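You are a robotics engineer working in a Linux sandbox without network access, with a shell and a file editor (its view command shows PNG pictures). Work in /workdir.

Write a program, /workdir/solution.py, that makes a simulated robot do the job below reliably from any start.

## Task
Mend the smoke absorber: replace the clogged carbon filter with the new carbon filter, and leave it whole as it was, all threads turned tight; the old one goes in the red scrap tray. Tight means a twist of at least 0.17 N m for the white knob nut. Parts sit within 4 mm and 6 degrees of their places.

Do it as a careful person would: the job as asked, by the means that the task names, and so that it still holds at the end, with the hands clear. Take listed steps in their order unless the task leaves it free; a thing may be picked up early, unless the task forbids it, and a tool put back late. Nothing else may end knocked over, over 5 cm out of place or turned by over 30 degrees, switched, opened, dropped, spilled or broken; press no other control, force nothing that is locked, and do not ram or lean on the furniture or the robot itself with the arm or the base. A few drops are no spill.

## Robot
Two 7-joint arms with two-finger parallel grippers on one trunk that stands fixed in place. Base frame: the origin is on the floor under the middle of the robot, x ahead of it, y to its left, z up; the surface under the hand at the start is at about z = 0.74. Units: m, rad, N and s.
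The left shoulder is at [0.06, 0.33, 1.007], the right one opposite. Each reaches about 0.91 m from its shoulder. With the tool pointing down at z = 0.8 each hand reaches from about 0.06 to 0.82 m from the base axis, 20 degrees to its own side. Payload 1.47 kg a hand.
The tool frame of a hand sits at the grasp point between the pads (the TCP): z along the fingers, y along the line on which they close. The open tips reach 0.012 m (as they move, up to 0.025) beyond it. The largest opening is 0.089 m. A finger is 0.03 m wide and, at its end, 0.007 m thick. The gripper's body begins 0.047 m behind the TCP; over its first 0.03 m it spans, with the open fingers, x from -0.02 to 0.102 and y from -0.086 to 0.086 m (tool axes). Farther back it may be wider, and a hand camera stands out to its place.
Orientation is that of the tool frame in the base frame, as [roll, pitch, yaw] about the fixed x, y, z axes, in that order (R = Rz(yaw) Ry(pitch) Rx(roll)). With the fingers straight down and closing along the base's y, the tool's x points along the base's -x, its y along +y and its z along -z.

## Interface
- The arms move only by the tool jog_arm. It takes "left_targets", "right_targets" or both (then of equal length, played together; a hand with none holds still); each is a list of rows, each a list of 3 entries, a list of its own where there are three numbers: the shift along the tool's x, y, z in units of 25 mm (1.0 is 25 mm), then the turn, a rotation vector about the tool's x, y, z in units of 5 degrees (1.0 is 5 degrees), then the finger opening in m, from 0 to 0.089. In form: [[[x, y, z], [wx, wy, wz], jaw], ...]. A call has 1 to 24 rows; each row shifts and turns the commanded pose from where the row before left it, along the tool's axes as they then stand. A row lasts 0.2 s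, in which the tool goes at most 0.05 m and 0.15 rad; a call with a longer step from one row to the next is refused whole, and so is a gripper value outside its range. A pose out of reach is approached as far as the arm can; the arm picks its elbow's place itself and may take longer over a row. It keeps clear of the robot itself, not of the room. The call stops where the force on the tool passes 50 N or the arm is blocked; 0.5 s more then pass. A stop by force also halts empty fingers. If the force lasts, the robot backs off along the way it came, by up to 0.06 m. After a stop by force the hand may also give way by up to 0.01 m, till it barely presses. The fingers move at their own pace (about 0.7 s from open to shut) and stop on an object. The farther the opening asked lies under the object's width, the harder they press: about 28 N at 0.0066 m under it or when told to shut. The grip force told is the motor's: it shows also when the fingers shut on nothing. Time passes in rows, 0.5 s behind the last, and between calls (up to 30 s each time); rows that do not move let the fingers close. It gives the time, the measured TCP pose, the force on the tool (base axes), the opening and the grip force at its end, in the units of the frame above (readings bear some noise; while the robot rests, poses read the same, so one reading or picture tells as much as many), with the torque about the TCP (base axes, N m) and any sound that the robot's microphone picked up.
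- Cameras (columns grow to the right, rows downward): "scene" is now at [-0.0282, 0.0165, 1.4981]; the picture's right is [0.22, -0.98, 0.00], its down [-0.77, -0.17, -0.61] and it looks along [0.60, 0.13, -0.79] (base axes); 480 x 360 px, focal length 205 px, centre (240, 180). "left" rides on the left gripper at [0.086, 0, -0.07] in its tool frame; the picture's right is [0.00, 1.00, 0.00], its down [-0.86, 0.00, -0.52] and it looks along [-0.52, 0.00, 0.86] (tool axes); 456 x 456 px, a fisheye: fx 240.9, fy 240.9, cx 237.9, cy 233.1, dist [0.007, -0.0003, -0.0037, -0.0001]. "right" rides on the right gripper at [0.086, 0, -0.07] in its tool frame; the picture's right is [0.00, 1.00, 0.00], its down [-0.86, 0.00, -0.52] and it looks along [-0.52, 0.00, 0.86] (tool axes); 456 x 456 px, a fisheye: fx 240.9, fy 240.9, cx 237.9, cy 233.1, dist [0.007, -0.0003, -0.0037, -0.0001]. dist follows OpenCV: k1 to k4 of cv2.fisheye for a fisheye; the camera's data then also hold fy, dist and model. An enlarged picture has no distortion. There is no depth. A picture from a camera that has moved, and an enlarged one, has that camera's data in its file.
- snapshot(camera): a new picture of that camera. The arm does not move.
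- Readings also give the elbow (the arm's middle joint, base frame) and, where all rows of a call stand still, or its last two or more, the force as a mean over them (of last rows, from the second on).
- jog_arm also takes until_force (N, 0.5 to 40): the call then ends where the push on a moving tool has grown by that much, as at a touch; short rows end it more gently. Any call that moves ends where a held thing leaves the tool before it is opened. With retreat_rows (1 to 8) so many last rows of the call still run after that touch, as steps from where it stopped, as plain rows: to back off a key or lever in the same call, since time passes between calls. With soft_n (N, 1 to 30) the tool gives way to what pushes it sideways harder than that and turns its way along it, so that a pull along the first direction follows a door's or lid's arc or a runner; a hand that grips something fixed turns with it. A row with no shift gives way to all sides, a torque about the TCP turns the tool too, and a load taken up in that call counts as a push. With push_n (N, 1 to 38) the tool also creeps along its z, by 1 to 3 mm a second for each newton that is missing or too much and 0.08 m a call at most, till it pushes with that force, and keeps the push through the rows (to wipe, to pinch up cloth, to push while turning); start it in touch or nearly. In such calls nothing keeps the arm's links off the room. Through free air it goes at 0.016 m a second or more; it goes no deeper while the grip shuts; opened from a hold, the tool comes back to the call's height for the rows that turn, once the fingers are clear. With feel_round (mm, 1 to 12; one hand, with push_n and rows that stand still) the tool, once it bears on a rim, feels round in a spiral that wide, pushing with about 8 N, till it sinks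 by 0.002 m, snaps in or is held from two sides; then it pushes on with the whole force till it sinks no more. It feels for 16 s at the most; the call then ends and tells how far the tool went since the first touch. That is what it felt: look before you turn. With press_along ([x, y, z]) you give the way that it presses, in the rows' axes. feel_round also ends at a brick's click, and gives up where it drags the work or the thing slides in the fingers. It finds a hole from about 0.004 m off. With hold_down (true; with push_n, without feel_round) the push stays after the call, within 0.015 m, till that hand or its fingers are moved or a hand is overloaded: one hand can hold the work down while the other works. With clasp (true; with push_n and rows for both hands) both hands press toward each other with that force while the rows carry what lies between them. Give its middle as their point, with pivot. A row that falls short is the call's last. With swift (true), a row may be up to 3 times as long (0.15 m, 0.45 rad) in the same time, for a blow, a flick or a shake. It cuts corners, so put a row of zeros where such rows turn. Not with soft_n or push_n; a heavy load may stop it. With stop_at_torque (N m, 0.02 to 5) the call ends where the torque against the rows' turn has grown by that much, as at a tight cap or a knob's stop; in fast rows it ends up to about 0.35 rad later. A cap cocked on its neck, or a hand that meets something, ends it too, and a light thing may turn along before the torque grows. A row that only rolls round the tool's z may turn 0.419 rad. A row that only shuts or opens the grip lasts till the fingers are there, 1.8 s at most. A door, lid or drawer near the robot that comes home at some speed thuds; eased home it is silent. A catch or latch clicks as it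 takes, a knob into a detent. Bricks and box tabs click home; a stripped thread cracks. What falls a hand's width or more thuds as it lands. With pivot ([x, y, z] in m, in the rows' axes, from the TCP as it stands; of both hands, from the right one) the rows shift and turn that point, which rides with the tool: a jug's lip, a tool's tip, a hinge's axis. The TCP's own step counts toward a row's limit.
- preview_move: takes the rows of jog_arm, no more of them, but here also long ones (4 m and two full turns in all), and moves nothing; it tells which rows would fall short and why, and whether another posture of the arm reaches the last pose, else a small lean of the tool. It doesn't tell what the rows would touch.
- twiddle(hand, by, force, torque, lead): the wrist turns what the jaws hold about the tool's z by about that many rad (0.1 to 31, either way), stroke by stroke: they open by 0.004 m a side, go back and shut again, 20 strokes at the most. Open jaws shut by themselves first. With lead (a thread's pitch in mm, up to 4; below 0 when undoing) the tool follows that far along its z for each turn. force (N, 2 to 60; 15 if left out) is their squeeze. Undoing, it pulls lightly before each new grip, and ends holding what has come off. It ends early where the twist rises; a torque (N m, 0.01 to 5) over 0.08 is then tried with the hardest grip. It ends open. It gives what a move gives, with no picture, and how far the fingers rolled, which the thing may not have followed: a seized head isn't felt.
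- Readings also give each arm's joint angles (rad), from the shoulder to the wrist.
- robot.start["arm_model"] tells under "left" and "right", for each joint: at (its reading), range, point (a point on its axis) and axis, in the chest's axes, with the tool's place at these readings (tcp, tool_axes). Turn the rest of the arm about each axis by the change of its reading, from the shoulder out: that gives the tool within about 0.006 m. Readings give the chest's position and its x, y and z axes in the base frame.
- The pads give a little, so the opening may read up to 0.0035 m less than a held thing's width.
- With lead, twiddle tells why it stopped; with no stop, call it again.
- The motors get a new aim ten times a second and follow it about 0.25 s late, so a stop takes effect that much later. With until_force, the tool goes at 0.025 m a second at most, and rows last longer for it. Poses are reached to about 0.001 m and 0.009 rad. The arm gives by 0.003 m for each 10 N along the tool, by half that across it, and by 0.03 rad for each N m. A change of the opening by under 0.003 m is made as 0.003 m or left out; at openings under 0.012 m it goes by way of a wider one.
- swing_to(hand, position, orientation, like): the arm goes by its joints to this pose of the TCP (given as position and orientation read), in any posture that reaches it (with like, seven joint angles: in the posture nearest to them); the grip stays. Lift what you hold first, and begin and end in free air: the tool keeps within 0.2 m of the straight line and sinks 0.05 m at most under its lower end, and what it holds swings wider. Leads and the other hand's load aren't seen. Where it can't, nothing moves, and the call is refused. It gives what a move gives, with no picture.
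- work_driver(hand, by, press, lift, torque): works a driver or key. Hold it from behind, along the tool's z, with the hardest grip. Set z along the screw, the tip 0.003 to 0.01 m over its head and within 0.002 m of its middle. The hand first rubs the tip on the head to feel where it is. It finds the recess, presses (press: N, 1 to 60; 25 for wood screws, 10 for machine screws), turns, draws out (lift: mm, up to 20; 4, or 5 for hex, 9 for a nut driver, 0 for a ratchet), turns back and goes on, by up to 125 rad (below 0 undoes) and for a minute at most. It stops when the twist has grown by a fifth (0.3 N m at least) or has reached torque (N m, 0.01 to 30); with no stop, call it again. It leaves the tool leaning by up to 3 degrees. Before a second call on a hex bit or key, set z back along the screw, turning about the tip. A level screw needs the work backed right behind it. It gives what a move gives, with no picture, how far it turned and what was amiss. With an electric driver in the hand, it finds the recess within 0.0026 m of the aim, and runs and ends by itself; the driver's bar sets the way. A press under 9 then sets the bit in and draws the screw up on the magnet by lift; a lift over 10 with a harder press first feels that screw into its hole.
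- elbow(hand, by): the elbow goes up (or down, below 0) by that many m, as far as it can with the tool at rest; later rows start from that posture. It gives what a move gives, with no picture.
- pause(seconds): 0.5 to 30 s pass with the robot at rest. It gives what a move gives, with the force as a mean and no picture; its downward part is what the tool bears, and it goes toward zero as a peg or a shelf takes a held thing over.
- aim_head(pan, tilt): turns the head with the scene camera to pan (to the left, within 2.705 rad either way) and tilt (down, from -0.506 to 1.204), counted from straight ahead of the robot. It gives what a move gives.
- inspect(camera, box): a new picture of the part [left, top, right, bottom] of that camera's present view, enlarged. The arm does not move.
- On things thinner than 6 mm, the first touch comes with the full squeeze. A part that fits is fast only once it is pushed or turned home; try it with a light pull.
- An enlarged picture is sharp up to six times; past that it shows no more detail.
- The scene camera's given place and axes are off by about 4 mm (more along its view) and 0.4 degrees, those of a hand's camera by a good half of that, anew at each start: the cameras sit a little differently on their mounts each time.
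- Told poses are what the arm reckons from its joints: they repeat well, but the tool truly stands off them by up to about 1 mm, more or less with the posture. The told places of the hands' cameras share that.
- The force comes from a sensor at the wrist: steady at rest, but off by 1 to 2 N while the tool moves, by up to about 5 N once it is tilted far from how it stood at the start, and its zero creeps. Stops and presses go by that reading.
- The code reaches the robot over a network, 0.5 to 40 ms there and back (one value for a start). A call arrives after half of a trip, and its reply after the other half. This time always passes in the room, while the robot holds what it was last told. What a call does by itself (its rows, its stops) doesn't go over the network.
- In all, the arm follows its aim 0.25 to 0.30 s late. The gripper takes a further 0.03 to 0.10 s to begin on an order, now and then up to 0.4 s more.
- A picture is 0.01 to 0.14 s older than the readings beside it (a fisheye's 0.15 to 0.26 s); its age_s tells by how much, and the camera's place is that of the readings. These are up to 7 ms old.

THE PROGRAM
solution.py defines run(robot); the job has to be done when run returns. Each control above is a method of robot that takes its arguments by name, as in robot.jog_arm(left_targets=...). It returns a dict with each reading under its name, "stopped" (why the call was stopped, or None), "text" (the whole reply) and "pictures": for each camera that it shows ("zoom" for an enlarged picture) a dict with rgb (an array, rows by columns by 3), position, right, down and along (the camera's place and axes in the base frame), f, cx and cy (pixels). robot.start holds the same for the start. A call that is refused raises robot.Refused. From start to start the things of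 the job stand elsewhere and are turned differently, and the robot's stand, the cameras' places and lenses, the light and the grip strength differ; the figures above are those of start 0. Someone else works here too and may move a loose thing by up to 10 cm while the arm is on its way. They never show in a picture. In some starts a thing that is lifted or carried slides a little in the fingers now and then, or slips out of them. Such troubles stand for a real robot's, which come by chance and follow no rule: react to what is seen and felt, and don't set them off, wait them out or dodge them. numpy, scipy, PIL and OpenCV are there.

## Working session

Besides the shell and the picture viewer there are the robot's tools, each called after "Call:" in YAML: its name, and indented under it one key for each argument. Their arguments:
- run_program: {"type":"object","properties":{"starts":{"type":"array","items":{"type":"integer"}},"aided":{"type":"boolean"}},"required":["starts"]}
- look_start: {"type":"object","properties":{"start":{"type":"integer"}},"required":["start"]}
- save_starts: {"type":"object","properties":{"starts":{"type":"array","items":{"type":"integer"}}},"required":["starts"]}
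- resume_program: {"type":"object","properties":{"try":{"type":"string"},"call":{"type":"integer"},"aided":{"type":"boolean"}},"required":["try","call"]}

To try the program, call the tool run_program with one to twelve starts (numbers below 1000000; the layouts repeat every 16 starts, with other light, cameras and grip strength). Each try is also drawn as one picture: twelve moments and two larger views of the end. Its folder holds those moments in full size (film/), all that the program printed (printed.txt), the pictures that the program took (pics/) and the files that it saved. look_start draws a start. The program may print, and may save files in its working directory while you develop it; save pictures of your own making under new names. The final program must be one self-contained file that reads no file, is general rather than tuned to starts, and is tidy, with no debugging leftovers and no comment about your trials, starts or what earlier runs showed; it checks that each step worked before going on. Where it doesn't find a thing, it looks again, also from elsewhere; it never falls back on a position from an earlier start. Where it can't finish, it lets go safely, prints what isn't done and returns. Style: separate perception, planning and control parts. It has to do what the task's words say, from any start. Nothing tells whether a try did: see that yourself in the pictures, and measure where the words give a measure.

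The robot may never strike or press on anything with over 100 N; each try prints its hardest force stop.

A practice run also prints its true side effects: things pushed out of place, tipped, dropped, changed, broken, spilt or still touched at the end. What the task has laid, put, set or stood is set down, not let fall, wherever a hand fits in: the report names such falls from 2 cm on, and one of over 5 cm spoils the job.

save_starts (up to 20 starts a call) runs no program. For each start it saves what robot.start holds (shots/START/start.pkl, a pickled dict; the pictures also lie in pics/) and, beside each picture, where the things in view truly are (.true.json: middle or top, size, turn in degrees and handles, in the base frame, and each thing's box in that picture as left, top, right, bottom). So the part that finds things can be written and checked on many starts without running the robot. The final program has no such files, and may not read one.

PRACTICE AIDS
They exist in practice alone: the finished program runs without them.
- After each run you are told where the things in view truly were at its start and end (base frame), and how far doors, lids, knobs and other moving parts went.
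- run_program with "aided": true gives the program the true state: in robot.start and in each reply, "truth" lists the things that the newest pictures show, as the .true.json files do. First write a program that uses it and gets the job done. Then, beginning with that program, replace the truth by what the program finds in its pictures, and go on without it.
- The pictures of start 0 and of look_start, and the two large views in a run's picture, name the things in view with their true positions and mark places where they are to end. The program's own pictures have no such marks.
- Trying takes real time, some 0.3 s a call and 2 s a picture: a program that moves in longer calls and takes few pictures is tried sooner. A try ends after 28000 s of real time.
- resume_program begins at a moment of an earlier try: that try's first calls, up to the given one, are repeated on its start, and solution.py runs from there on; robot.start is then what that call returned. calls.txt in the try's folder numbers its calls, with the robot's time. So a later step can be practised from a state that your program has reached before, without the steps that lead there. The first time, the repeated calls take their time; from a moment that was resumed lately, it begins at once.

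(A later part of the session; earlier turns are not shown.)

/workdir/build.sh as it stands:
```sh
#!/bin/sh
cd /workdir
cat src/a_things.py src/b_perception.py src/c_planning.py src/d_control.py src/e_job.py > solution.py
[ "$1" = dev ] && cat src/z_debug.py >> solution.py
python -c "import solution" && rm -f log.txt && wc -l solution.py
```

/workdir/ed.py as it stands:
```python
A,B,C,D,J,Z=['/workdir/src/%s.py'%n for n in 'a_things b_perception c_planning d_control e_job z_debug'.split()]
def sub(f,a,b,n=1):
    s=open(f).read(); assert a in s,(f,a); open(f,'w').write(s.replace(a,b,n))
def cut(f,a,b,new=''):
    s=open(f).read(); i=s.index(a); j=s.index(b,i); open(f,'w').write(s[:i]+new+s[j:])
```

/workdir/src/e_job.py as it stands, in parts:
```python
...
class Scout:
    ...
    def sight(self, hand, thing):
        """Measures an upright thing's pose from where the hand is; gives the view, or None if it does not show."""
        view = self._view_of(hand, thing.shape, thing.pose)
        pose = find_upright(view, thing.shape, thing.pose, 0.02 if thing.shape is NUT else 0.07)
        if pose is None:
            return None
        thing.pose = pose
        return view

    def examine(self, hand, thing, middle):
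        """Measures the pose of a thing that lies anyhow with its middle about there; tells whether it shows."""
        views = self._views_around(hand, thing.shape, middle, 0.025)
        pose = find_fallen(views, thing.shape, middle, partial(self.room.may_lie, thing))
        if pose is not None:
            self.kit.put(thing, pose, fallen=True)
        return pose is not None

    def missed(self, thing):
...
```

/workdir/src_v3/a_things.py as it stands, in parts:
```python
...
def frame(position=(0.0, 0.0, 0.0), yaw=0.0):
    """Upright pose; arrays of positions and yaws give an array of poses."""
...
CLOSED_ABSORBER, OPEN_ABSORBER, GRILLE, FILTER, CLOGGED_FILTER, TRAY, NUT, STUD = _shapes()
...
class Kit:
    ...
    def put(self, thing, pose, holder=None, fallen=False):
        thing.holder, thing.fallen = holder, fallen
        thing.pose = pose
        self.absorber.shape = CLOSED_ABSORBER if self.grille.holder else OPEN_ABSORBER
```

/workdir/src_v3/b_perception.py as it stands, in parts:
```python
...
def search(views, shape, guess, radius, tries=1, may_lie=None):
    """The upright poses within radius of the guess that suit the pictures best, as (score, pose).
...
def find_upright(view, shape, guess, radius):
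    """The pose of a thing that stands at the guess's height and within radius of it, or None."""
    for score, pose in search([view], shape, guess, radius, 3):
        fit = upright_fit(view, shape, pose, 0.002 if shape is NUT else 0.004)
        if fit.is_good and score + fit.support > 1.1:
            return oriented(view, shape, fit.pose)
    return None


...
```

Call:
run_program:
  starts: [100,101,102,103,104,105,106,107,108,109,110,111]

```text
start 100: the program ran to its end; ended at 762 s after 415 calls; force stops 0; side effects: none; picture: runs/027_start100/film.png
truly, at the start (base frame, m): smoke absorber middle [0.698, 0.046, 0.783], turned 52.0 degrees; new carbon filter middle [0.489, -0.107, 0.754], turned -23.0 degrees; absorber grille middle [0.698, 0.046, 0.822], turned 52.0 degrees; white knob nut middle [0.651, -0.013, 0.822], turned 52.0 degrees; white knob nut middle [0.745, 0.104, 0.822], turned 52.0 degrees; clogged carbon filter middle [0.698, 0.046, 0.792], turned 52.0 degrees; red scrap tray top [0.45, 0.085, 0.744], turned 0.0 degrees; scrap tray middle [0.45, 0.085, 0.754], turned 0.0 degrees; leaflet middle [0.675, 0.324, 0.873], turned 10.0 degrees
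truly, at the end (base frame, m): smoke absorber middle [0.699, 0.044, 0.783], turned 52.0 degrees; new carbon filter middle [0.699, 0.044, 0.792], turned -128.0 degrees; absorber grille middle [0.699, 0.044, 0.822], turned 52.0 degrees; white knob nut middle [0.652, -0.015, 0.822], turned -28.0 degrees; white knob nut middle [0.745, 0.103, 0.822], turned 155.0 degrees; clogged carbon filter middle [0.451, 0.085, 0.758], turned 90.0 degrees; red scrap tray top [0.45, 0.085, 0.744], turned 0.0 degrees; leaflet middle [0.675, 0.324, 0.873], turned 10.0 degrees; scrap tray middle [0.45, 0.085, 0.754], turned 0.0 degrees
truly, parts that move: brown kit box inner wall turns from 90 (shut) to 0 (open) degrees: 0 at the start, 0 to 0 on the way, 0 at the end
The smoke absorber is mended.

start 101: the program ran to its end; ended at 796 s after 430 calls; force stops 0; side effects: none; picture: runs/027_start101/film.png
truly, at the start (base frame, m): smoke absorber middle [0.681, -0.047, 0.783], turned -16.0 degrees; new carbon filter middle [0.45, -0.099, 0.754], turned 69.0 degrees; absorber grille middle [0.681, -0.047, 0.822], turned -16.0 degrees; white knob nut middle [0.608, -0.026, 0.822], turned -16.0 degrees; white knob nut middle [0.753, -0.067, 0.822], turned -16.0 degrees; clogged carbon filter middle [0.681, -0.047, 0.792], turned -16.0 degrees; red scrap tray top [0.45, 0.085, 0.744], turned 0.0 degrees; scrap tray middle [0.45, 0.085, 0.754], turned 0.0 degrees
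truly, at the end (base frame, m): smoke absorber middle [0.681, -0.046, 0.783], turned -16.0 degrees; new carbon filter middle [0.681, -0.045, 0.792], turned -16.0 degrees; absorber grille middle [0.681, -0.046, 0.822], turned -16.0 degrees; white knob nut middle [0.609, -0.025, 0.822], turned 139.0 degrees; white knob nut middle [0.753, -0.067, 0.822], turned -69.0 degrees; clogged carbon filter middle [0.451, 0.085, 0.758], turned 0.0 degrees; red scrap tray top [0.45, 0.085, 0.744], turned 0.0 degrees; scrap tray middle [0.45, 0.085, 0.754], turned 0.0 degrees
truly, parts that move: brown kit box inner wall turns from 90 (shut) to 0 (open) degrees: 0 at the start, 0 to 0 on the way, 0 at the end; brown kit box right front ear turns from 90 (shut) to 0 (open) degrees: -0 at the start, -0 to -0 on the way, -0 at the end
The smoke absorber is mended.

start 102: the program ran to its end; ended at 748 s after 411 calls; force stops 0; side effects: none; picture: runs/027_start102/film.png
truly, at the start (base frame, m): smoke absorber middle [0.669, 0.042, 0.783], turned 30.0 degrees; new carbon filter middle [0.403, -0.105, 0.754], turned 113.0 degrees; absorber grille middle [0.669, 0.042, 0.822], turned 30.0 degrees; white knob nut middle [0.604, 0.004, 0.822], turned 30.0 degrees; white knob nut middle [0.734, 0.08, 0.822], turned 30.0 degrees; clogged carbon filter middle [0.669, 0.042, 0.792], turned 30.0 degrees; red scrap tray top [0.4, 0.085, 0.744], turned 0.0 degrees; leaflet middle [0.557, 0.344, 0.873], turned 5.0 degrees; scrap tray middle [0.4, 0.085, 0.754], turned 0.0 degrees
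truly, at the end (base frame, m): smoke absorber middle [0.669, 0.042, 0.783], turned 30.0 degrees; new carbon filter middle [0.67, 0.042, 0.792], turned 30.0 degrees; absorber grille middle [0.669, 0.041, 0.822], turned 30.0 degrees; white knob nut middle [0.605, 0.004, 0.822], turned -17.0 degrees; white knob nut middle [0.734, 0.08, 0.822], turned -165.0 degrees; clogged carbon filter middle [0.4, 0.085, 0.758], turned 0.0 degrees; red scrap tray top [0.4, 0.085, 0.744], turned 0.0 degrees; leaflet middle [0.557, 0.344, 0.873], turned 5.0 degrees; scrap tray middle [0.4, 0.085, 0.754], turned 0.0 degrees
truly, parts that move: brown kit box inner wall turns from 90 (shut) to 0 (open) degrees: 0 at the start, 0 to 0 on the way, 0 at the end; brown kit box wall top turns from 90 (shut) to 0 (open) degrees: -0 at the start, -0 to -0 on the way, -0 at the end; brown kit box left front ear turns from 90 (shut) to 0 (open) degrees: -0 at the start, -0 to -0 on the way, -0 at the end; brown kit box front wall turns from 90 (shut) to 0 (open) degrees: -0 at the start, -0 to -0 on the way, -0 at the end; brown kit box right front ear turns from 90 (shut) to 0 (open) degrees: -0 at the start, -0 to -0 on the way, -0 at the end
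The smoke absorber is mended.

start 103: the program ran to its end; ended at 765 s after 414 calls; force stops 0; side effects: none; picture: runs/027_start103/film.png
truly, at the start (base frame, m): smoke absorber middle [0.669, 0.074, 0.783], turned 26.0 degrees; new carbon filter middle [0.407, -0.11, 0.754], turned 10.0 degrees; absorber grille middle [0.669, 0.074, 0.822], turned 26.0 degrees; white knob nut middle [0.601, 0.042, 0.822], turned 26.0 degrees; white knob nut middle [0.736, 0.107, 0.822], turned 26.0 degrees; clogged carbon filter middle [0.669, 0.074, 0.792], turned 26.0 degrees; red scrap tray top [0.4, 0.085, 0.744], turned 0.0 degrees; leaflet middle [0.564, 0.347, 0.873], turned -2.0 degrees; scrap tray middle [0.4, 0.085, 0.754], turned 0.0 degrees
truly, at the end (base frame, m): smoke absorber middle [0.67, 0.074, 0.783], turned 26.0 degrees; new carbon filter middle [0.671, 0.074, 0.792], turned 27.0 degrees; absorber grille middle [0.669, 0.074, 0.822], turned 26.0 degrees; white knob nut middle [0.603, 0.04, 0.822], turned -50.0 degrees; white knob nut middle [0.737, 0.107, 0.822], turned -50.0 degrees; clogged carbon filter middle [0.401, 0.085, 0.758], turned 0.0 degrees; red scrap tray top [0.4, 0.085, 0.744], turned 0.0 degrees; leaflet middle [0.564, 0.347, 0.873], turned -2.0 degrees; scrap tray middle [0.4, 0.085, 0.754], turned 0.0 degrees
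truly, parts that move: brown kit box inner wall turns from 90 (shut) to 0 (open) degrees: 0 at the start, 0 to 0 on the way, 0 at the end; brown kit box wall top turns from 90 (shut) to 0 (open) degrees: -0 at the start, -0 to -0 on the way, -0 at the end; brown kit box left front ear turns from 90 (shut) to 0 (open) degrees: -0 at the start, -0 to -0 on the way, -0 at the end; brown kit box front wall turns from 90 (shut) to 0 (open) degrees: -0 at the start, -0 to -0 on the way, -0 at the end
The smoke absorber is mended.

start 104: the program ran to its end; ended at 822 s after 453 calls; force stops 0; side effects: none; picture: runs/027_start104/film.png
truly, at the start (base frame, m): smoke absorber middle [0.702, -0.13, 0.783], turned -68.0 degrees; new carbon filter middle [0.58, 0.228, 0.754], turned -83.0 degrees; absorber grille middle [0.702, -0.13, 0.822], turned -68.0 degrees; white knob nut middle [0.675, -0.06, 0.822], turned -68.0 degrees; white knob nut middle [0.73, -0.2, 0.822], turned -68.0 degrees; clogged carbon filter middle [0.702, -0.13, 0.792], turned -68.0 degrees; red scrap tray top [0.781, 0.124, 0.744], turned -150.0 degrees; servo motor middle [0.623, -0.385, 0.75], turned -78.0 degrees
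truly, at the end (base frame, m): smoke absorber middle [0.703, -0.13, 0.783], turned -69.0 degrees; new carbon filter middle [0.704, -0.13, 0.792], turned -69.0 degrees; absorber grille middle [0.703, -0.13, 0.822], turned -69.0 degrees; white knob nut middle [0.676, -0.06, 0.822], turned -150.0 degrees; white knob nut middle [0.73, -0.2, 0.822], turned 65.0 degrees; clogged carbon filter middle [0.782, 0.126, 0.758], turned -61.0 degrees; red scrap tray top [0.781, 0.124, 0.744], turned -150.0 degrees
truly, parts that move: brown kit box inner wall turns from 90 (shut) to 0 (open) degrees: 0 at the start, 0 to 0 on the way, 0 at the end; brown kit box right front ear turns from 90 (shut) to 0 (open) degrees: -0 at the start, -0 to -0 on the way, -0 at the end; brown kit box wall top turns from 90 (shut) to 0 (open) degrees: -0 at the start, -0 to -0 on the way, -0 at the end; brown kit box front wall turns from 90 (shut) to 0 (open) degrees: -0 at the start, -0 to -0 on the way, -0 at the end; brown kit box left front ear turns from 90 (shut) to 0 (open) degrees: -0 at the start, -0 to -0 on the way, -0 at the end; brown kit box right side turns from 90 (shut) to 0 (open) degrees: 0 at the start, 0 to 0 on the way, 0 at the end
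The smoke absorber is mended.

start 105: the program ran to its end; ended at 1034 s after 589 calls; force stops 0; side effects: none; picture: runs/027_start105/film.png
truly, at the start (base frame, m): smoke absorber middle [0.682, 0.062, 0.783], turned -5.0 degrees; new carbon filter middle [0.486, -0.11, 0.754], turned 170.0 degrees; absorber grille middle [0.682, 0.062, 0.822], turned -5.0 degrees; white knob nut middle [0.607, 0.068, 0.822], turned -5.0 degrees; white knob nut middle [0.756, 0.055, 0.822], turned -5.0 degrees; clogged carbon filter middle [0.682, 0.062, 0.792], turned -5.0 degrees; red scrap tray top [0.4, 0.085, 0.744], turned 0.0 degrees; scrap tray middle [0.4, 0.085, 0.754], turned 0.0 degrees; leaflet middle [0.625, 0.364, 0.873], turned 1.0 degrees
truly, at the end (base frame, m): smoke absorber middle [0.681, 0.062, 0.783], turned -5.0 degrees; new carbon filter middle [0.681, 0.062, 0.792], turned 176.0 degrees; absorber grille middle [0.682, 0.062, 0.822], turned -5.0 degrees; white knob nut middle [0.607, 0.068, 0.822], turned -80.0 degrees; white knob nut middle [0.756, 0.056, 0.822], turned -80.0 degrees; clogged carbon filter middle [0.4, 0.085, 0.758], turned 0.0 degrees; red scrap tray top [0.4, 0.085, 0.744], turned 0.0 degrees; leaflet middle [0.625, 0.364, 0.873], turned 1.0 degrees; scrap tray middle [0.4, 0.085, 0.754], turned 0.0 degrees
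truly, parts that move: brown kit box inner wall turns from 90 (shut) to 0 (open) degrees: 0 at the start, 0 to 0 on the way, 0 at the end; brown kit box wall top turns from 90 (shut) to 0 (open) degrees: -0 at the start, -0 to -0 on the way, -0 at the end; brown kit box left front ear turns from 90 (shut) to 0 (open) degrees: -0 at the start, -0 to -0 on the way, -0 at the end; brown kit box right front ear turns from 90 (shut) to 0 (open) degrees: -0 at the start, -0 to -0 on the way, -0 at the end; brown kit box front wall turns from 90 (shut) to 0 (open) degrees: -0 at the start, -0 to -0 on the way, -0 at the end
The smoke absorber is mended.

start 106: the program ran to its end; ended at 878 s after 466 calls; force stops 0; side effects: none; picture: runs/027_start106/film.png
truly, at the start (base frame, m): smoke absorber middle [0.679, -0.048, 0.783], turned -19.0 degrees; new carbon filter middle [0.674, 0.138, 0.754], turned 4.0 degrees; absorber grille middle [0.679, -0.048, 0.822], turned -19.0 degrees; white knob nut middle [0.608, -0.024, 0.822], turned -19.0 degrees; white knob nut middle [0.75, -0.072, 0.822], turned -19.0 degrees; clogged carbon filter middle [0.679, -0.048, 0.792], turned -19.0 degrees; red scrap tray top [0.372, -0.07, 0.744], turned 87.0 degrees; scrap tray middle [0.372, -0.07, 0.754], turned 87.0 degrees; leaflet middle [0.595, 0.349, 0.873], turned 6.0 degrees
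truly, at the end (base frame, m): smoke absorber middle [0.679, -0.048, 0.783], turned -19.0 degrees; new carbon filter middle [0.68, -0.048, 0.792], turned -19.0 degrees; absorber grille middle [0.68, -0.048, 0.822], turned -19.0 degrees; white knob nut middle [0.609, -0.024, 0.822], turned -97.0 degrees; white knob nut middle [0.75, -0.072, 0.822], turned -85.0 degrees; clogged carbon filter middle [0.372, -0.07, 0.758], turned -3.0 degrees; red scrap tray top [0.372, -0.07, 0.744], turned 87.0 degrees; leaflet middle [0.595, 0.349, 0.873], turned 6.0 degrees; scrap tray middle [0.372, -0.07, 0.754], turned 87.0 degrees
truly, parts that move: brown kit box inner wall turns from 90 (shut) to 0 (open) degrees: 0 at the start, 0 to 0 on the way, 0 at the end; brown kit box wall top turns from 90 (shut) to 0 (open) degrees: -0 at the start, -0 to -0 on the way, -0 at the end; brown kit box right front ear turns from 90 (shut) to 0 (open) degrees: -0 at the start, -0 to -0 on the way, -0 at the end; brown kit box front wall turns from 90 (shut) to 0 (open) degrees: -0 at the start, -0 to -0 on the way, -0 at the end
The smoke absorber is mended.

start 107: the program ran to its end; ended at 721 s after 389 calls; force stops 0; side effects: none; picture: runs/027_start107/film.png
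truly, at the start (base frame, m): smoke absorber middle [0.681, 0.117, 0.783], turned -31.0 degrees; new carbon filter middle [0.431, -0.092, 0.754], turned -15.0 degrees; absorber grille middle [0.681, 0.117, 0.822], turned -31.0 degrees; white knob nut middle [0.617, 0.155, 0.822], turned -31.0 degrees; white knob nut middle [0.745, 0.078, 0.822], turned -31.0 degrees; clogged carbon filter middle [0.681, 0.117, 0.792], turned -31.0 degrees; red scrap tray top [0.4, 0.085, 0.744], turned 0.0 degrees; leaflet middle [0.523, 0.34, 0.873], turned 0.0 degrees; scrap tray middle [0.4, 0.085, 0.754], turned 0.0 degrees
truly, at the end (base frame, m): smoke absorber middle [0.68, 0.117, 0.783], turned -31.0 degrees; new carbon filter middle [0.68, 0.117, 0.792], turned -31.0 degrees; absorber grille middle [0.681, 0.117, 0.822], turned -31.0 degrees; white knob nut middle [0.616, 0.156, 0.822], turned -110.0 degrees; white knob nut middle [0.745, 0.079, 0.822], turned -111.0 degrees; clogged carbon filter middle [0.401, 0.086, 0.758], turned 0.0 degrees; red scrap tray top [0.4, 0.085, 0.744], turned 0.0 degrees; leaflet middle [0.523, 0.34, 0.873], turned 0.0 degrees; scrap tray middle [0.4, 0.085, 0.754], turned 0.0 degrees
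truly, parts that move: brown kit box inner wall turns from 90 (shut) to 0 (open) degrees: 0 at the start, 0 to 0 on the way, 0 at the end; brown kit box wall top turns from 90 (shut) to 0 (open) degrees: -0 at the start, -0 to -0 on the way, -0 at the end; brown kit box left front ear turns from 90 (shut) to 0 (open) degrees: -0 at the start, -0 to -0 on the way, -0 at the end; brown kit box front wall turns from 90 (shut) to 0 (open) degrees: -0 at the start, -0 to -0 on the way, -0 at the end
The smoke absorber is mended.

start 108: the program ran to its end; ended at 765 s after 415 calls; force stops 0; side effects: none; picture: runs/027_start108/film.png
truly, at the start (base frame, m): smoke absorber middle [0.633, 0.123, 0.783], turned 4.0 degrees; new carbon filter middle [0.621, -0.118, 0.754], turned -77.0 degrees; absorber grille middle [0.633, 0.123, 0.822], turned 4.0 degrees; white knob nut middle [0.558, 0.118, 0.822], turned 4.0 degrees; white knob nut middle [0.708, 0.128, 0.822], turned 4.0 degrees; clogged carbon filter middle [0.633, 0.123, 0.792], turned 4.0 degrees; red scrap tray top [0.4, 0.085, 0.744], turned 0.0 degrees; scrap tray middle [0.4, 0.085, 0.754], turned 0.0 degrees; leaflet middle [0.672, 0.327, 0.873], turned 4.0 degrees
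truly, at the end (base frame, m): smoke absorber middle [0.633, 0.123, 0.783], turned 4.0 degrees; new carbon filter middle [0.633, 0.122, 0.792], turned 4.0 degrees; absorber grille middle [0.633, 0.123, 0.822], turned 4.0 degrees; white knob nut middle [0.558, 0.117, 0.822], turned -72.0 degrees; white knob nut middle [0.708, 0.128, 0.822], turned -108.0 degrees; clogged carbon filter middle [0.401, 0.085, 0.758], turned 0.0 degrees; red scrap tray top [0.4, 0.085, 0.744], turned 0.0 degrees; leaflet middle [0.672, 0.327, 0.873], turned 4.0 degrees; scrap tray middle [0.4, 0.085, 0.754], turned 0.0 degrees
truly, parts that move: brown kit box inner wall turns from 90 (shut) to 0 (open) degrees: 0 at the start, 0 to 0 on the way, 0 at the end; brown kit box wall top turns from 90 (shut) to 0 (open) degrees: -0 at the start, -0 to -0 on the way, -0 at the end; brown kit box left front ear turns from 90 (shut) to 0 (open) degrees: -0 at the start, -0 to -0 on the way, -0 at the end; brown kit box front wall turns from 90 (shut) to 0 (open) degrees: -0 at the start, -0 to -0 on the way, -0 at the end
The smoke absorber is mended.

start 109: the program ran to its end; ended at 766 s after 420 calls; force stops 0; side effects: none; picture: runs/027_start109/film.png
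truly, at the start (base frame, m): smoke absorber middle [0.692, 0.005, 0.783], turned -23.0 degrees; new carbon filter middle [0.452, -0.103, 0.754], turned 121.0 degrees; absorber grille middle [0.692, 0.005, 0.822], turned -23.0 degrees; white knob nut middle [0.622, 0.034, 0.822], turned -23.0 degrees; white knob nut middle [0.761, -0.024, 0.822], turned -23.0 degrees; clogged carbon filter middle [0.692, 0.005, 0.792], turned -23.0 degrees; red scrap tray top [0.4, 0.085, 0.744], turned 0.0 degrees; leaflet middle [0.607, 0.339, 0.873], turned 8.0 degrees; scrap tray middle [0.4, 0.085, 0.754], turned 0.0 degrees
truly, at the end (base frame, m): smoke absorber middle [0.692, 0.003, 0.783], turned -22.0 degrees; new carbon filter middle [0.692, 0.003, 0.792], turned 158.0 degrees; absorber grille middle [0.692, 0.003, 0.822], turned -22.0 degrees; white knob nut middle [0.622, 0.031, 0.822], turned -103.0 degrees; white knob nut middle [0.761, -0.025, 0.822], turned -102.0 degrees; clogged carbon filter middle [0.401, 0.085, 0.758], turned 0.0 degrees; red scrap tray top [0.4, 0.085, 0.744], turned 0.0 degrees; leaflet middle [0.607, 0.339, 0.873], turned 8.0 degrees; scrap tray middle [0.4, 0.085, 0.754], turned 0.0 degrees
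truly, parts that move: brown kit box inner wall turns from 90 (shut) to 0 (open) degrees: 0 at the start, 0 to 0 on the way, 0 at the end; brown kit box wall top turns from 90 (shut) to 0 (open) degrees: -0 at the start, -0 to -0 on the way, -0 at the end; brown kit box right front ear turns from 90 (shut) to 0 (open) degrees: -0 at the start, -0 to -0 on the way, -0 at the end; brown kit box front wall turns from 90 (shut) to 0 (open) degrees: -0 at the start, -0 to -0 on the way, -0 at the end; brown kit box left front ear turns from 90 (shut) to 0 (open) degrees: -0 at the start, -0 to -0 on the way, -0 at the end
The smoke absorber is mended.

start 110: the program ran to its end; ended at 988 s after 545 calls; force stops 0; side effects: none; picture: runs/027_start110/film.png
truly, at the start (base frame, m): smoke absorber middle [0.694, 0.04, 0.783], turned 32.0 degrees; new carbon filter middle [0.43, -0.125, 0.754], turned 173.0 degrees; absorber grille middle [0.694, 0.04, 0.822], turned 32.0 degrees; white knob nut middle [0.631, 0.0, 0.822], turned 32.0 degrees; white knob nut middle [0.758, 0.079, 0.822], turned 32.0 degrees; clogged carbon filter middle [0.694, 0.04, 0.792], turned 32.0 degrees; red scrap tray top [0.451, 0.072, 0.744], turned 2.0 degrees; leaflet middle [0.618, 0.334, 0.873], turned -9.0 degrees; scrap tray middle [0.451, 0.072, 0.754], turned 2.0 degrees
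truly, at the end (base frame, m): smoke absorber middle [0.695, 0.039, 0.783], turned -148.0 degrees; new carbon filter middle [0.695, 0.039, 0.792], turned -148.0 degrees; absorber grille middle [0.695, 0.04, 0.822], turned -148.0 degrees; white knob nut middle [0.631, 0.0, 0.822], turned 61.0 degrees; white knob nut middle [0.759, 0.079, 0.822], turned 176.0 degrees; clogged carbon filter middle [0.451, 0.071, 0.758], turned 92.0 degrees; red scrap tray top [0.451, 0.072, 0.744], turned 2.0 degrees; leaflet middle [0.618, 0.334, 0.873], turned -9.0 degrees
truly, parts that move: brown kit box inner wall turns from 90 (shut) to 0 (open) degrees: 0 at the start, 0 to 0 on the way, 0 at the end; brown kit box wall top turns from 90 (shut) to 0 (open) degrees: -0 at the start, -0 to -0 on the way, -0 at the end; brown kit box left front ear turns from 90 (shut) to 0 (open) degrees: -0 at the start, -0 to -0 on the way, -0 at the end; brown kit box front wall turns from 90 (shut) to 0 (open) degrees: -0 at the start, -0 to -0 on the way, -0 at the end
The smoke absorber is mended.

start 111: the program ran to its end; ended at 837 s after 467 calls; force stops 0; side effects: none; picture: runs/027_start111/film.png
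truly, at the start (base frame, m): smoke absorber middle [0.651, 0.161, 0.783], turned 3.0 degrees; new carbon filter middle [0.696, -0.064, 0.754], turned -89.0 degrees; absorber grille middle [0.651, 0.161, 0.822], turned 3.0 degrees; white knob nut middle [0.576, 0.156, 0.822], turned 3.0 degrees; white knob nut middle [0.726, 0.165, 0.822], turned 3.0 degrees; clogged carbon filter middle [0.651, 0.161, 0.792], turned 3.0 degrees; red scrap tray top [0.434, -0.001, 0.744], turned 16.0 degrees; scrap tray middle [0.434, -0.001, 0.754], turned 16.0 degrees; leaflet middle [0.65, 0.372, 0.873], turned 1.0 degrees
truly, at the end (base frame, m): smoke absorber middle [0.65, 0.161, 0.783], turned 4.0 degrees; new carbon filter middle [0.65, 0.16, 0.792], turned 4.0 degrees; absorber grille middle [0.65, 0.161, 0.822], turned 3.0 degrees; white knob nut middle [0.576, 0.156, 0.822], turned -64.0 degrees; white knob nut middle [0.725, 0.165, 0.822], turned 14.0 degrees; clogged carbon filter middle [0.435, 0.001, 0.758], turned 16.0 degrees; red scrap tray top [0.434, -0.001, 0.744], turned 16.0 degrees; leaflet middle [0.65, 0.372, 0.873], turned 1.0 degrees
truly, parts that move: brown kit box inner wall turns from 90 (shut) to 0 (open) degrees: 0 at the start, 0 to 0 on the way, 0 at the end; brown kit box left front ear turns from 90 (shut) to 0 (open) degrees: -0 at the start, -0 to -0 on the way, -0 at the end; brown kit box wall top turns from 90 (shut) to 0 (open) degrees: -0 at the start, -0 to -0 on the way, -0 at the end; brown kit box front wall turns from 90 (shut) to 0 (open) degrees: -0 at the start, -0 to -0 on the way, -0 at the end
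The smoke absorber is mended.
```

View /workdir/runs/027_start110/film.png

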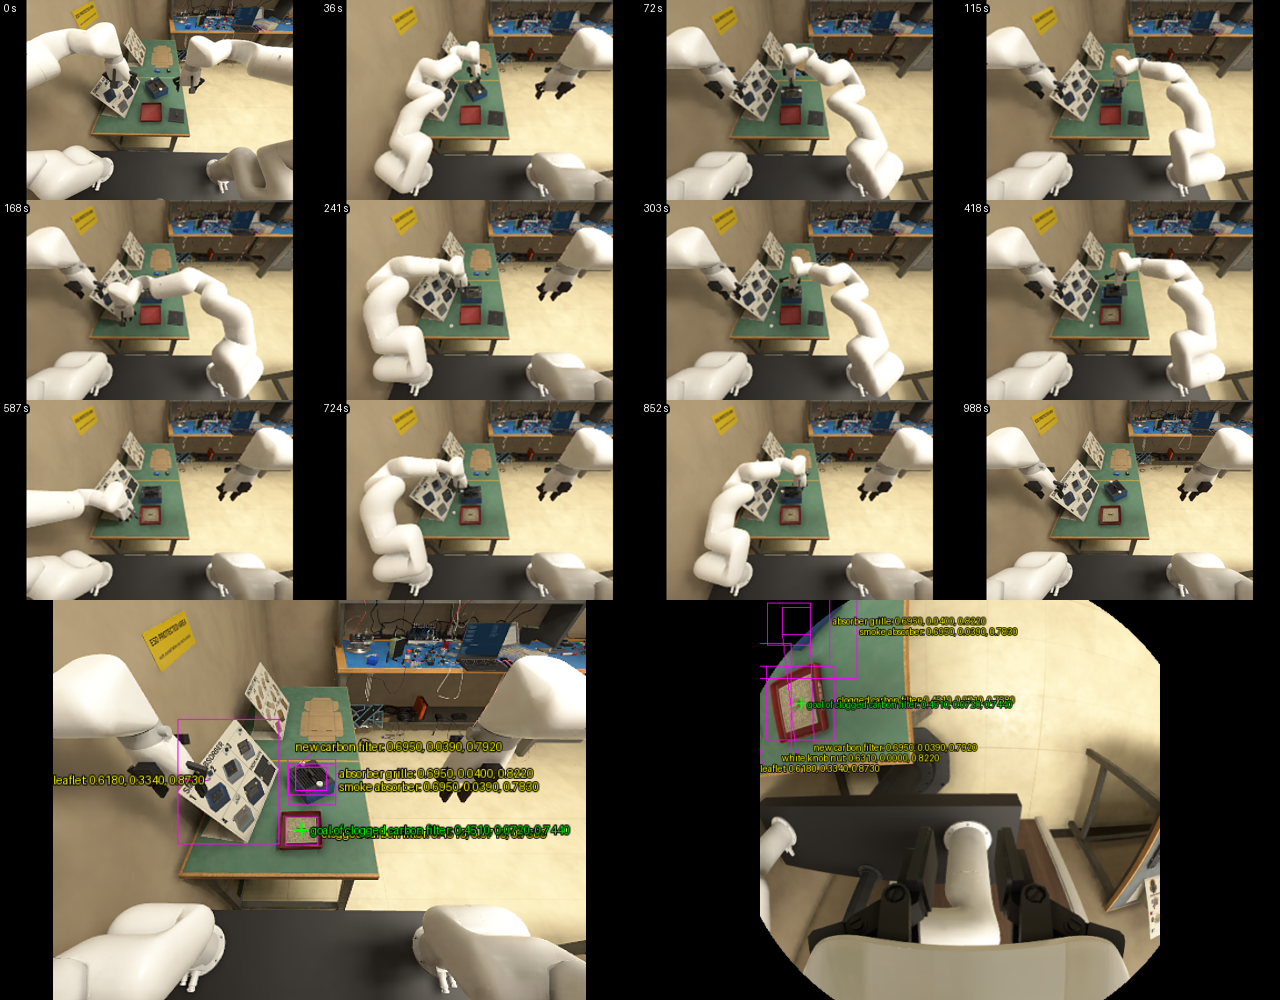

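```bash
cd /workdir; ls runs/027_start110 runs/027_start110/pics | head -20; head -30 runs/027_start110/calls.txt | cut -c1-200; cp solution.py sol_027.py; ./build.sh dev
```

```text
runs/027_start110:
calls.txt
film
film.png
pics
printed.txt
solution.py

runs/027_start110/pics:
000_left.json
000_left.png
000_right.json
000_right.png
000_scene.json
000_scene.png
011_scene.json
011_scene.png
012_zoom.json
012_zoom.png
016_zoom.json
1 2.2 s swing_to
2 3.8 s swing_to
3 5.5 s swing_to
4 7.4 s swing_to
5 8.8 s swing_to
6 10.7 s swing_to
7 11.7 s aim_head
8 12.7 s pause
9 12.8 s snapshot
10 12.8 s inspect
11 15.3 s swing_to
12 17.0 s swing_to
13 17.7 s jog_arm
14 17.8 s inspect
15 21.2 s swing_to
16 21.9 s jog_arm
17 22.0 s inspect
18 25.4 s swing_to
19 28.5 s swing_to
20 29.3 s jog_arm
21 29.3 s inspect
22 36.5 s swing_to
23 38.9 s swing_to
24 39.7 s jog_arm
25 39.7 s inspect
26 41.2 s jog_arm
27 42.0 s jog_arm
28 45.5 s jog_arm
29 46.7 s jog_arm
30 47.9 s jog_arm
2112 solution.py
```

Call:
run_program:
  starts: [110]
  aided: true

```text
start 110: the program ran to its end; ended at 868 s after 468 calls; force stops 0; side effects: none; picture: runs/028_start110/film.png
truly, at the start (base frame, m): smoke absorber middle [0.694, 0.04, 0.783], turned 32.0 degrees; new carbon filter middle [0.43, -0.125, 0.754], turned 173.0 degrees; absorber grille middle [0.694, 0.04, 0.822], turned 32.0 degrees; white knob nut middle [0.631, 0.0, 0.822], turned 32.0 degrees; white knob nut middle [0.758, 0.079, 0.822], turned 32.0 degrees; clogged carbon filter middle [0.694, 0.04, 0.792], turned 32.0 degrees; red scrap tray top [0.451, 0.072, 0.744], turned 2.0 degrees; leaflet middle [0.618, 0.334, 0.873], turned -9.0 degrees; scrap tray middle [0.451, 0.072, 0.754], turned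 2.0 degrees
truly, at the end (base frame, m): smoke absorber middle [0.695, 0.041, 0.783], turned -148.0 degrees; new carbon filter middle [0.695, 0.04, 0.792], turned -148.0 degrees; absorber grille middle [0.695, 0.04, 0.822], turned -148.0 degrees; white knob nut middle [0.631, 0.001, 0.822], turned 58.0 degrees; white knob nut middle [0.758, 0.08, 0.822], turned -150.0 degrees; clogged carbon filter middle [0.451, 0.072, 0.758], turned 92.0 degrees; red scrap tray top [0.451, 0.072, 0.744], turned 2.0 degrees; leaflet middle [0.618, 0.334, 0.873], turned -9.0 degrees
truly, parts that move: brown kit box inner wall turns from 90 (shut) to 0 (open) degrees: 0 at the start, 0 to 0 on the way, 0 at the end; brown kit box wall top turns from 90 (shut) to 0 (open) degrees: -0 at the start, -0 to -0 on the way, -0 at the end; brown kit box left front ear turns from 90 (shut) to 0 (open) degrees: -0 at the start, -0 to -0 on the way, -0 at the end; brown kit box front wall turns from 90 (shut) to 0 (open) degrees: -0 at the start, -0 to -0 on the way, -0 at the end
The smoke absorber is mended.
```

```bash
cd /workdir && L=runs/028_start110/log.txt; grep -n -E "^(TROUBLE|EVENT|PUT_BACK|BRING)" $L | cut -c1-150; n=$(grep -n PUT_BACK $L | head -1 | cut -d: -f1); sed -n "$n,\$p" $L | grep -v -E "search|fit |picture" | cut -c1-175; echo; sed -n '/BRING_WITHIN/,/TAKE_OFF/p' $L | grep -E "HELD" | cut -c1-150
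```

```text
16:BRING_WITHIN_REACH
449:TROUBLE in line_up the smoke absorber is not at its place
702:PUT_BACK
PUT_BACK
MOVE smoke absorber
_PICK smoke absorber
LOCATE left smoke absorber
  445 834.7 swing r n0 dq0.04 p[ 544.2 -203.5 1061.5] q3/7 [ 0.04 -0.37] w0.330 F[-0.2  1.2 -0.2] T0.0 gap14.0   
  446 836.3 swing r n0 dq0.00 p[ 339.9 -330.1 1100.3] q3/7 [0. 0.] w0.350 F[-0.1  1.2 -0.6] T0.0 gap14.0   
  447 837.9 swing l n0 dq0.03 p[ 526.2  230.7 1060.3] q3/7 [ 0.03 -0.55] w0.403 F[ 0.5 -0.1  1. ] T0.0 gap13.7   
  448 839.4 swing l n0 dq0.01 p[643.3  71.  901.8] q3/7 [ 0.01 -1.11] w0.321 F[0.1 0.6 0.2] T0.01 gap13.7   
  449 840.8 jog_a l n1 p[643.8  70.7 902.1] q3/7 [ 0.01 -1.11] w0.321 F[0.  0.  0.6] T0.0 gap88.5   
  450 841.6 jog_a l n1 p[643.8  70.8 902. ] q3/7 [ 0.01 -1.11] w0.321 F[-0.1  0.   0.6] T0.0 gap88.5   
SIGHT left smoke absorber True  err[ 1.13 -0.89] dz0.0 yaw1 tilt0 mytilt0
REACH left smoke absorber
  452 843.2 jog_a l n1 p[643.8  70.7 902.1] q3/7 [ 0.01 -1.11] w0.321 F[0.  0.  0.7] T0.01 gap30.4   
  453 844.0 jog_a l n1 p[642.7  70.6 896.9] q3/7 [ 0.02 -1.1 ] w0.320 F[ 0.1 -0.4  0.7] T0.02 gap30.0   
  454 847.6 jog_a l n15{'until_force': 3.0} p[642.8  70.7 841.5] q3/7 [ 0.02 -1.1 ] w0.317 F[ 0.4 -0.4  0.7] T0.01 gap30.0   
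  455 848.8 jog_a l n1 p[643.4  70.6 842.1] q3/7 [ 0.02 -1.1 ] w0.317 F[ 1.6 -0.1  1.2] T-0.05 gap10.1   
LIFT_OFF left
  456 849.9 jog_a l n3{'until_force': 20.0} p[641.3  71.4 842.8] q3/7 [ 0.02 -1.1 ] w0.317 F[-0.1  0.1 -9.1] T0.03 gap10.1 HELD err[ 1.24 -0.6 ] dz-0.8 yaw1 tilt0 rel[ 0.67 -1
DELIVER left
LINE_UP left
  457 854.9 jog_a l n18 p[695.6  40.6 856.2] q3/7 [-0.3   0.88] w0.272 F[  0.4   0.1 -10.3] T0.01 gap10.1 HELD err[ 0.06 -0.26] dz-1.2 yaw0 tilt1 rel[-0.1  0.2 60.2]  
LOWER left
  458 855.9 jog_a l n1 p[693.8  40.  856.1] q3/7 [-0.3   0.88] w0.271 F[  0.4  -0.8 -10.2] T0.03 gap10.1 HELD err[ 0.01 -0.22] dz-1.1 yaw0 tilt0 rel[-0.13  0.2  60.1 ]  
  459 858.1 jog_a l n9{'until_force': 10.0} p[694.6  40.7 842.4] q3/7 [-0.3   0.88] w0.270 F[ 1.   0.1 -6.2] T0.03 gap10.1 HELD err[0.26 0.32] dz-0.4 yaw0 tilt0 rel[ 0.38 -0.1
LOWERED True over0.4 smoke absorber (None,)
  460 859.8 jog_a l n1 p[693.4  40.5 841.4] q3/7 [-0.3   0.88] w0.270 F[ 0.3 -0.1  0.6] T0.02 gap30.4   
  461 860.8 jog_a l n2 p[693.3  40.5 873.7] q3/7 [-0.3   0.89] w0.274 F[-0.1 -0.4  0.4] T0.0 gap30.4   
LOCATE left smoke absorber
  462 862.1 swing l n0 dq0.00 p[693.6  40.5 902.3] q3/7 [-0.    0.98] w0.296 F[ 0.4 -0.1  0.6] T0.0 gap30.4   
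  463 863.2 jog_a l n1 p[693.7  40.4 901.1] q3/7 [-0.    0.98] w0.295 F[ 0.  -0.5  0.7] T0.01 gap88.9   
  464 864.0 jog_a l n1 p[693.7  40.4 901.2] q3/7 [-0.    0.98] w0.295 F[ 0.  -0.4  0.6] T0.01 gap88.9   
SIGHT left smoke absorber True  err[0.56 0.36] dz0.0 yaw0 tilt0 mytilt0
  466 866.1 swing l n0 dq0.01 p[ 566.8  219.9 1088.7] q3/7 [-0.01  0.49] w0.393 F[-0.3  0.2  0.5] T0.01 gap88.9   
  467 868.0 swing l n0 dq0.00 p[ 339.7  330.3 1099.9] q3/7 [0. 0.] w0.415 F[ 0.4 -0.2  0.1] T0.01 gap88.9   
END real 863

  28 43.7 jog_a l n3{'until_force': 20.0} p[693.   41.1 842.3] q3/7 [-0.01 -2.16] w0.293 F[ 0.1 -0.4 -9.4] T-0.04 gap10.1 HELD err[ 0.29 -0.15] dz-0.3
  29 46.2 jog_a l n9 p[644.4  70.5 855.4] q3/7 [-0.18 -1.2 ] w0.297 F[  0.4  -0.7 -10.9] T0.01 gap10.1 HELD err[ 0.63 -0.72] dz-0.4 yaw-0 tilt0 rel[ 0
  30 47.0 jog_a l n1 p[643.8  70.4 855.7] q3/7 [-0.18 -1.19] w0.297 F[  0.8  -0.3 -10.8] T0.0 gap10.1 HELD err[ 0.   -0.35] dz-0.7 yaw0 tilt0 rel[ 0.3
  31 49.0 jog_a l n9{'until_force': 10.0} p[644.6  70.4 842.1] q3/7 [-0.18 -1.19] w0.296 F[ 1.2  0.3 -8.6] T0.02 gap10.1 HELD err[ 0.2  -0.41] dz-0.1 
```

```bash
cd /workdir && L=runs/028_start110/log.txt; sed -n "425,505p" $L | grep -v -E "^  [0-9]+ " | cut -c1-175
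```

```text
LOCATE right first nut
  picture 32 right
    search NUT r0.02 [0.9 0.9 0.9] d[0. 0.]
    fit NUT sup0.89 n59 d[ 0.1  -0.03  0.01][0. 0. 0.] 
SIGHT right first nut True  err[0.26 0.12] dz0.0 yaw43 tilt0 mytilt0
REACH right first nut
LIFT_OFF right
LINE_UP right
  picture 33 right
    search CLOSED_ABSORBER r0.07 [0.55 0.47 0.47] d[-16.64 -10.4 ]
    fit CLOSED_ABSORBER sup0.14 n4 d[0.4  2.92 0.01][ 0.    0.   -0.02] 
    fit CLOSED_ABSORBER sup0.00 n0 d[2.71 2.67 0.  ][-0.   0.   0.2] 
    fit CLOSED_ABSORBER sup0.00 n0 d[2.71 2.67 0.  ][-0.   0.   0.2] 
SIGHT right smoke absorber False  err[ 0.29 -0.33] dz0.0 yaw0 tilt0 mytilt0
TROUBLE in line_up the smoke absorber is not at its place
DELIVER right
LINE_UP right
CHECK_HOLD right
  picture 34 right
HOLD err[0.17 0.4 ] dz0.3 yaw44 tilt1 slid0.8
LOWER right
LOWERED True over-0.6 first nut (None,)
LOCATE right first nut
  picture 35 right
    search NUT r0.02 [0.9 0.9 0.9] d[0.83 0.  ]
    fit NUT sup0.88 n58 d[-0.54  0.45 -0.  ][0. 0. 0.] 
SIGHT right first nut True  err[-0.01 -0.29] dz0.0 yaw43 tilt0 mytilt0
_FIND_NEAR smoke absorber
  picture 36 left
  picture 37 left
  picture 38 left
    search CLOSED_ABSORBER r0.13 [0.82 0.25 0.13] d[0. 0.]
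EXAMINE left smoke absorber
  picture 39 left
  picture 40 left
  picture 41 left
    fallen CLOSED_ABSORBER True sup/n [  0.88 152.  ]
EXAMINED left smoke absorber True err[ 1.14 -0.95] dz0.2 yaw0 tilt0 mytilt1 [644.71  70.33 777.25]
SCREW_ON first nut
START_THREAD first nut
_PICK first nut
LOCATE left first nut
```

```bash
cd /workdir && cat ss.py; sed -n "436,446p" runs/028_start110/log.txt | cut -c1-150; python ss.py 028_start110 33
```

```text
import sys,pickle,cv2,numpy as np
P=pickle.load(open('runs/%s/shots.pkl'%sys.argv[1],'rb'))
idx=[int(a) for a in sys.argv[2:]]
ims=[]
for i in idx:
    im=P[i]['pic']['rgb'][...,::-1]
    s=520/max(im.shape[:2]); im=cv2.resize(im,None,fx=s,fy=s,interpolation=cv2.INTER_AREA)
    c=np.zeros((520,520,3),np.uint8); c[:im.shape[0],:im.shape[1]]=im
    cv2.putText(c,'%d %s'%(i,P[i]['who'][-3:]),(4,14),0,0.45,(0,255,255),1); ims.append(c)
while len(ims)%3: ims.append(np.zeros((520,520,3),np.uint8))
cv2.imwrite('m.png',np.vstack([np.hstack(ims[i:i+3]) for i in range(0,len(ims),3)]))
  260 437.1 jog_a r n24{'until_force': 3.0} p[357.8 214.  767.3] q3/7 [-0.02  1.52] w0.140 F[0.3 0.9 0.5] T0.0 gap35.9   
  261 438.1 jog_a r n1 p[357.8 213.9 767.3] q3/7 [-0.02  1.52] w0.140 F[0.4 0.9 0.3] T0.0 gap24.6   
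LIFT_OFF right
  262 443.4 jog_a r n24{'until_force': 7.0} p[357.5 213.6 867.5] q3/7 [-0.02  1.52] w0.166 F[ 0.2  0.8 -0.1] T-0.01 gap24.6 HELD err[0.49 0.37] dz-0.0
LINE_UP right
  263 447.8 jog_a r n19 p[646.2  -4.  867.2] q3/7 [-0.1   0.96] w0.221 F[ 0.2  1.2 -0.5] T0.01 gap24.6 HELD err[ 0.82 -0.05] dz-0.7 yaw44 tilt1 rel[ 0
  264 448.6 jog_a r n1 p[646.3  -4.3 867.7] q3/7 [-0.1   0.96] w0.221 F[ 0.2  0.9 -0.2] T0.0 gap24.6 HELD err[ 0.69 -0.73] dz-0.2 yaw44 tilt1 rel[ 0.9
  picture 33 right
    search CLOSED_ABSORBER r0.07 [0.55 0.47 0.47] d[-16.64 -10.4 ]
    fit CLOSED_ABSORBER sup0.14 n4 d[0.4  2.92 0.01][ 0.    0.   -0.02] 
    fit CLOSED_ABSORBER sup0.00 n0 d[2.71 2.67 0.  ][-0.   0.   0.2] 
```

View /workdir/m.png

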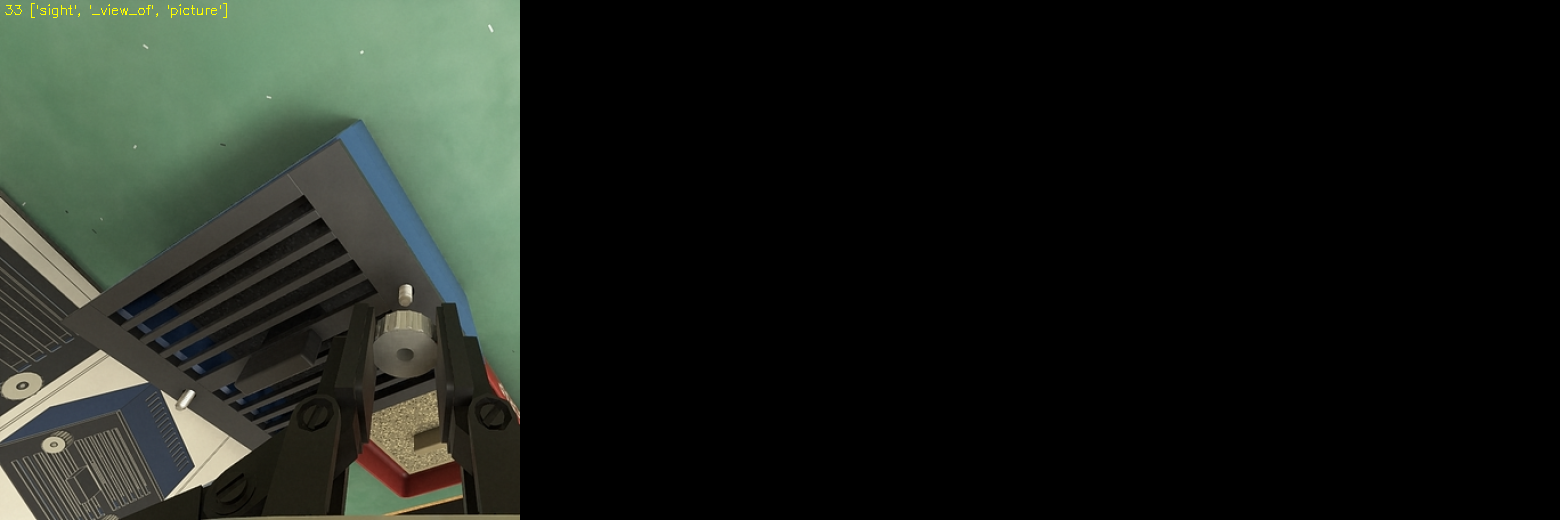

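```bash
cd /workdir && cat t2.py && python - <<'EOF'
from ed import *
sub(B,'''    for score, pose in search([view], shape, guess, radius, 3):
        fit = upright_fit''','''    for score, pose in search([view], shape, guess, radius, 3) + [(0.4, guess)]:
        fit = upright_fit''')
sub(J,'''        if pose is not None:
            self.kit.put(thing, pose, fallen=True)
        return pose is not None
''','''        if pose is None:
            return False
        if thing.shape is not NUT and pose[:3, 0] @ thing.pose[:3, 0] < 0:   # it looks the same from both ends
            pose = pose @ frame(yaw=np.pi)
        self.kit.put(thing, pose, fallen=True)
        return True
''')
EOF
```

```text
from ev import *
import ev, collections
R=collections.defaultdict(list); bad=[]
fits=[]
_u=ev.upright_fit
def uf(*a,**k):
    f=_u(*a,**k); fits.append(f); return f
ev.upright_fit=uf
_s=ev.search; sc=[]
def se(*a):
    r=_s(*a); sc.append(r); return r
ev.search=se
for s in shots(sys.argv[1]):
    if s['kind']!='sight' or s['id'].startswith('012_start0') and int(s['id'].split(':')[1])>9: continue
    g=s['things'][s['name']]; t=true_of(s,s['name'],g)
    if not t or t['tilt']>1: continue
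    v=view_of(s); T=tp(t)
    p=find_upright(v,s['shape'],g,0.02 if s['shape'] is NUT else 0.07)
    if p is None: print('MISS',s['id'],s['name'],np.array([x for x,_ in sc[-1]]),fits[-1].support,(T-g)[:2,3]*1e3); continue
    e=np.linalg.norm((p-T)[:2,3])*1e3
    if e>3.5 and s['mount'] is not None or e>6: print('FAR',s['id'],s['name'],e)
    R[shname(s['shape']),bool(s['load']),s['mount'] is not None].append([e,abs(np.degrees(wrap(yaw_of(p)-yaw_of(T),np.pi)))*(s['shape'] is not NUT),fits[-1].support,sc[-1][0][0],max([x for x,q in sc[-1] if apart(q,p)>0.015]+[0])])
for k,r in sorted(R.items()):
    r=np.array(r); e=r[:,0]; print(' ',k,len(r),'rms %.2f max %.2f yaw %.1f'%(np.sqrt((e**2).mean()),e.max(),r[:,1].max()),'sup',np.percentile(r[:,2],(0,10,50)),'score',np.percentile(r[:,3],(0,10,50)),'other %.2f'%r[:,4].max())
```

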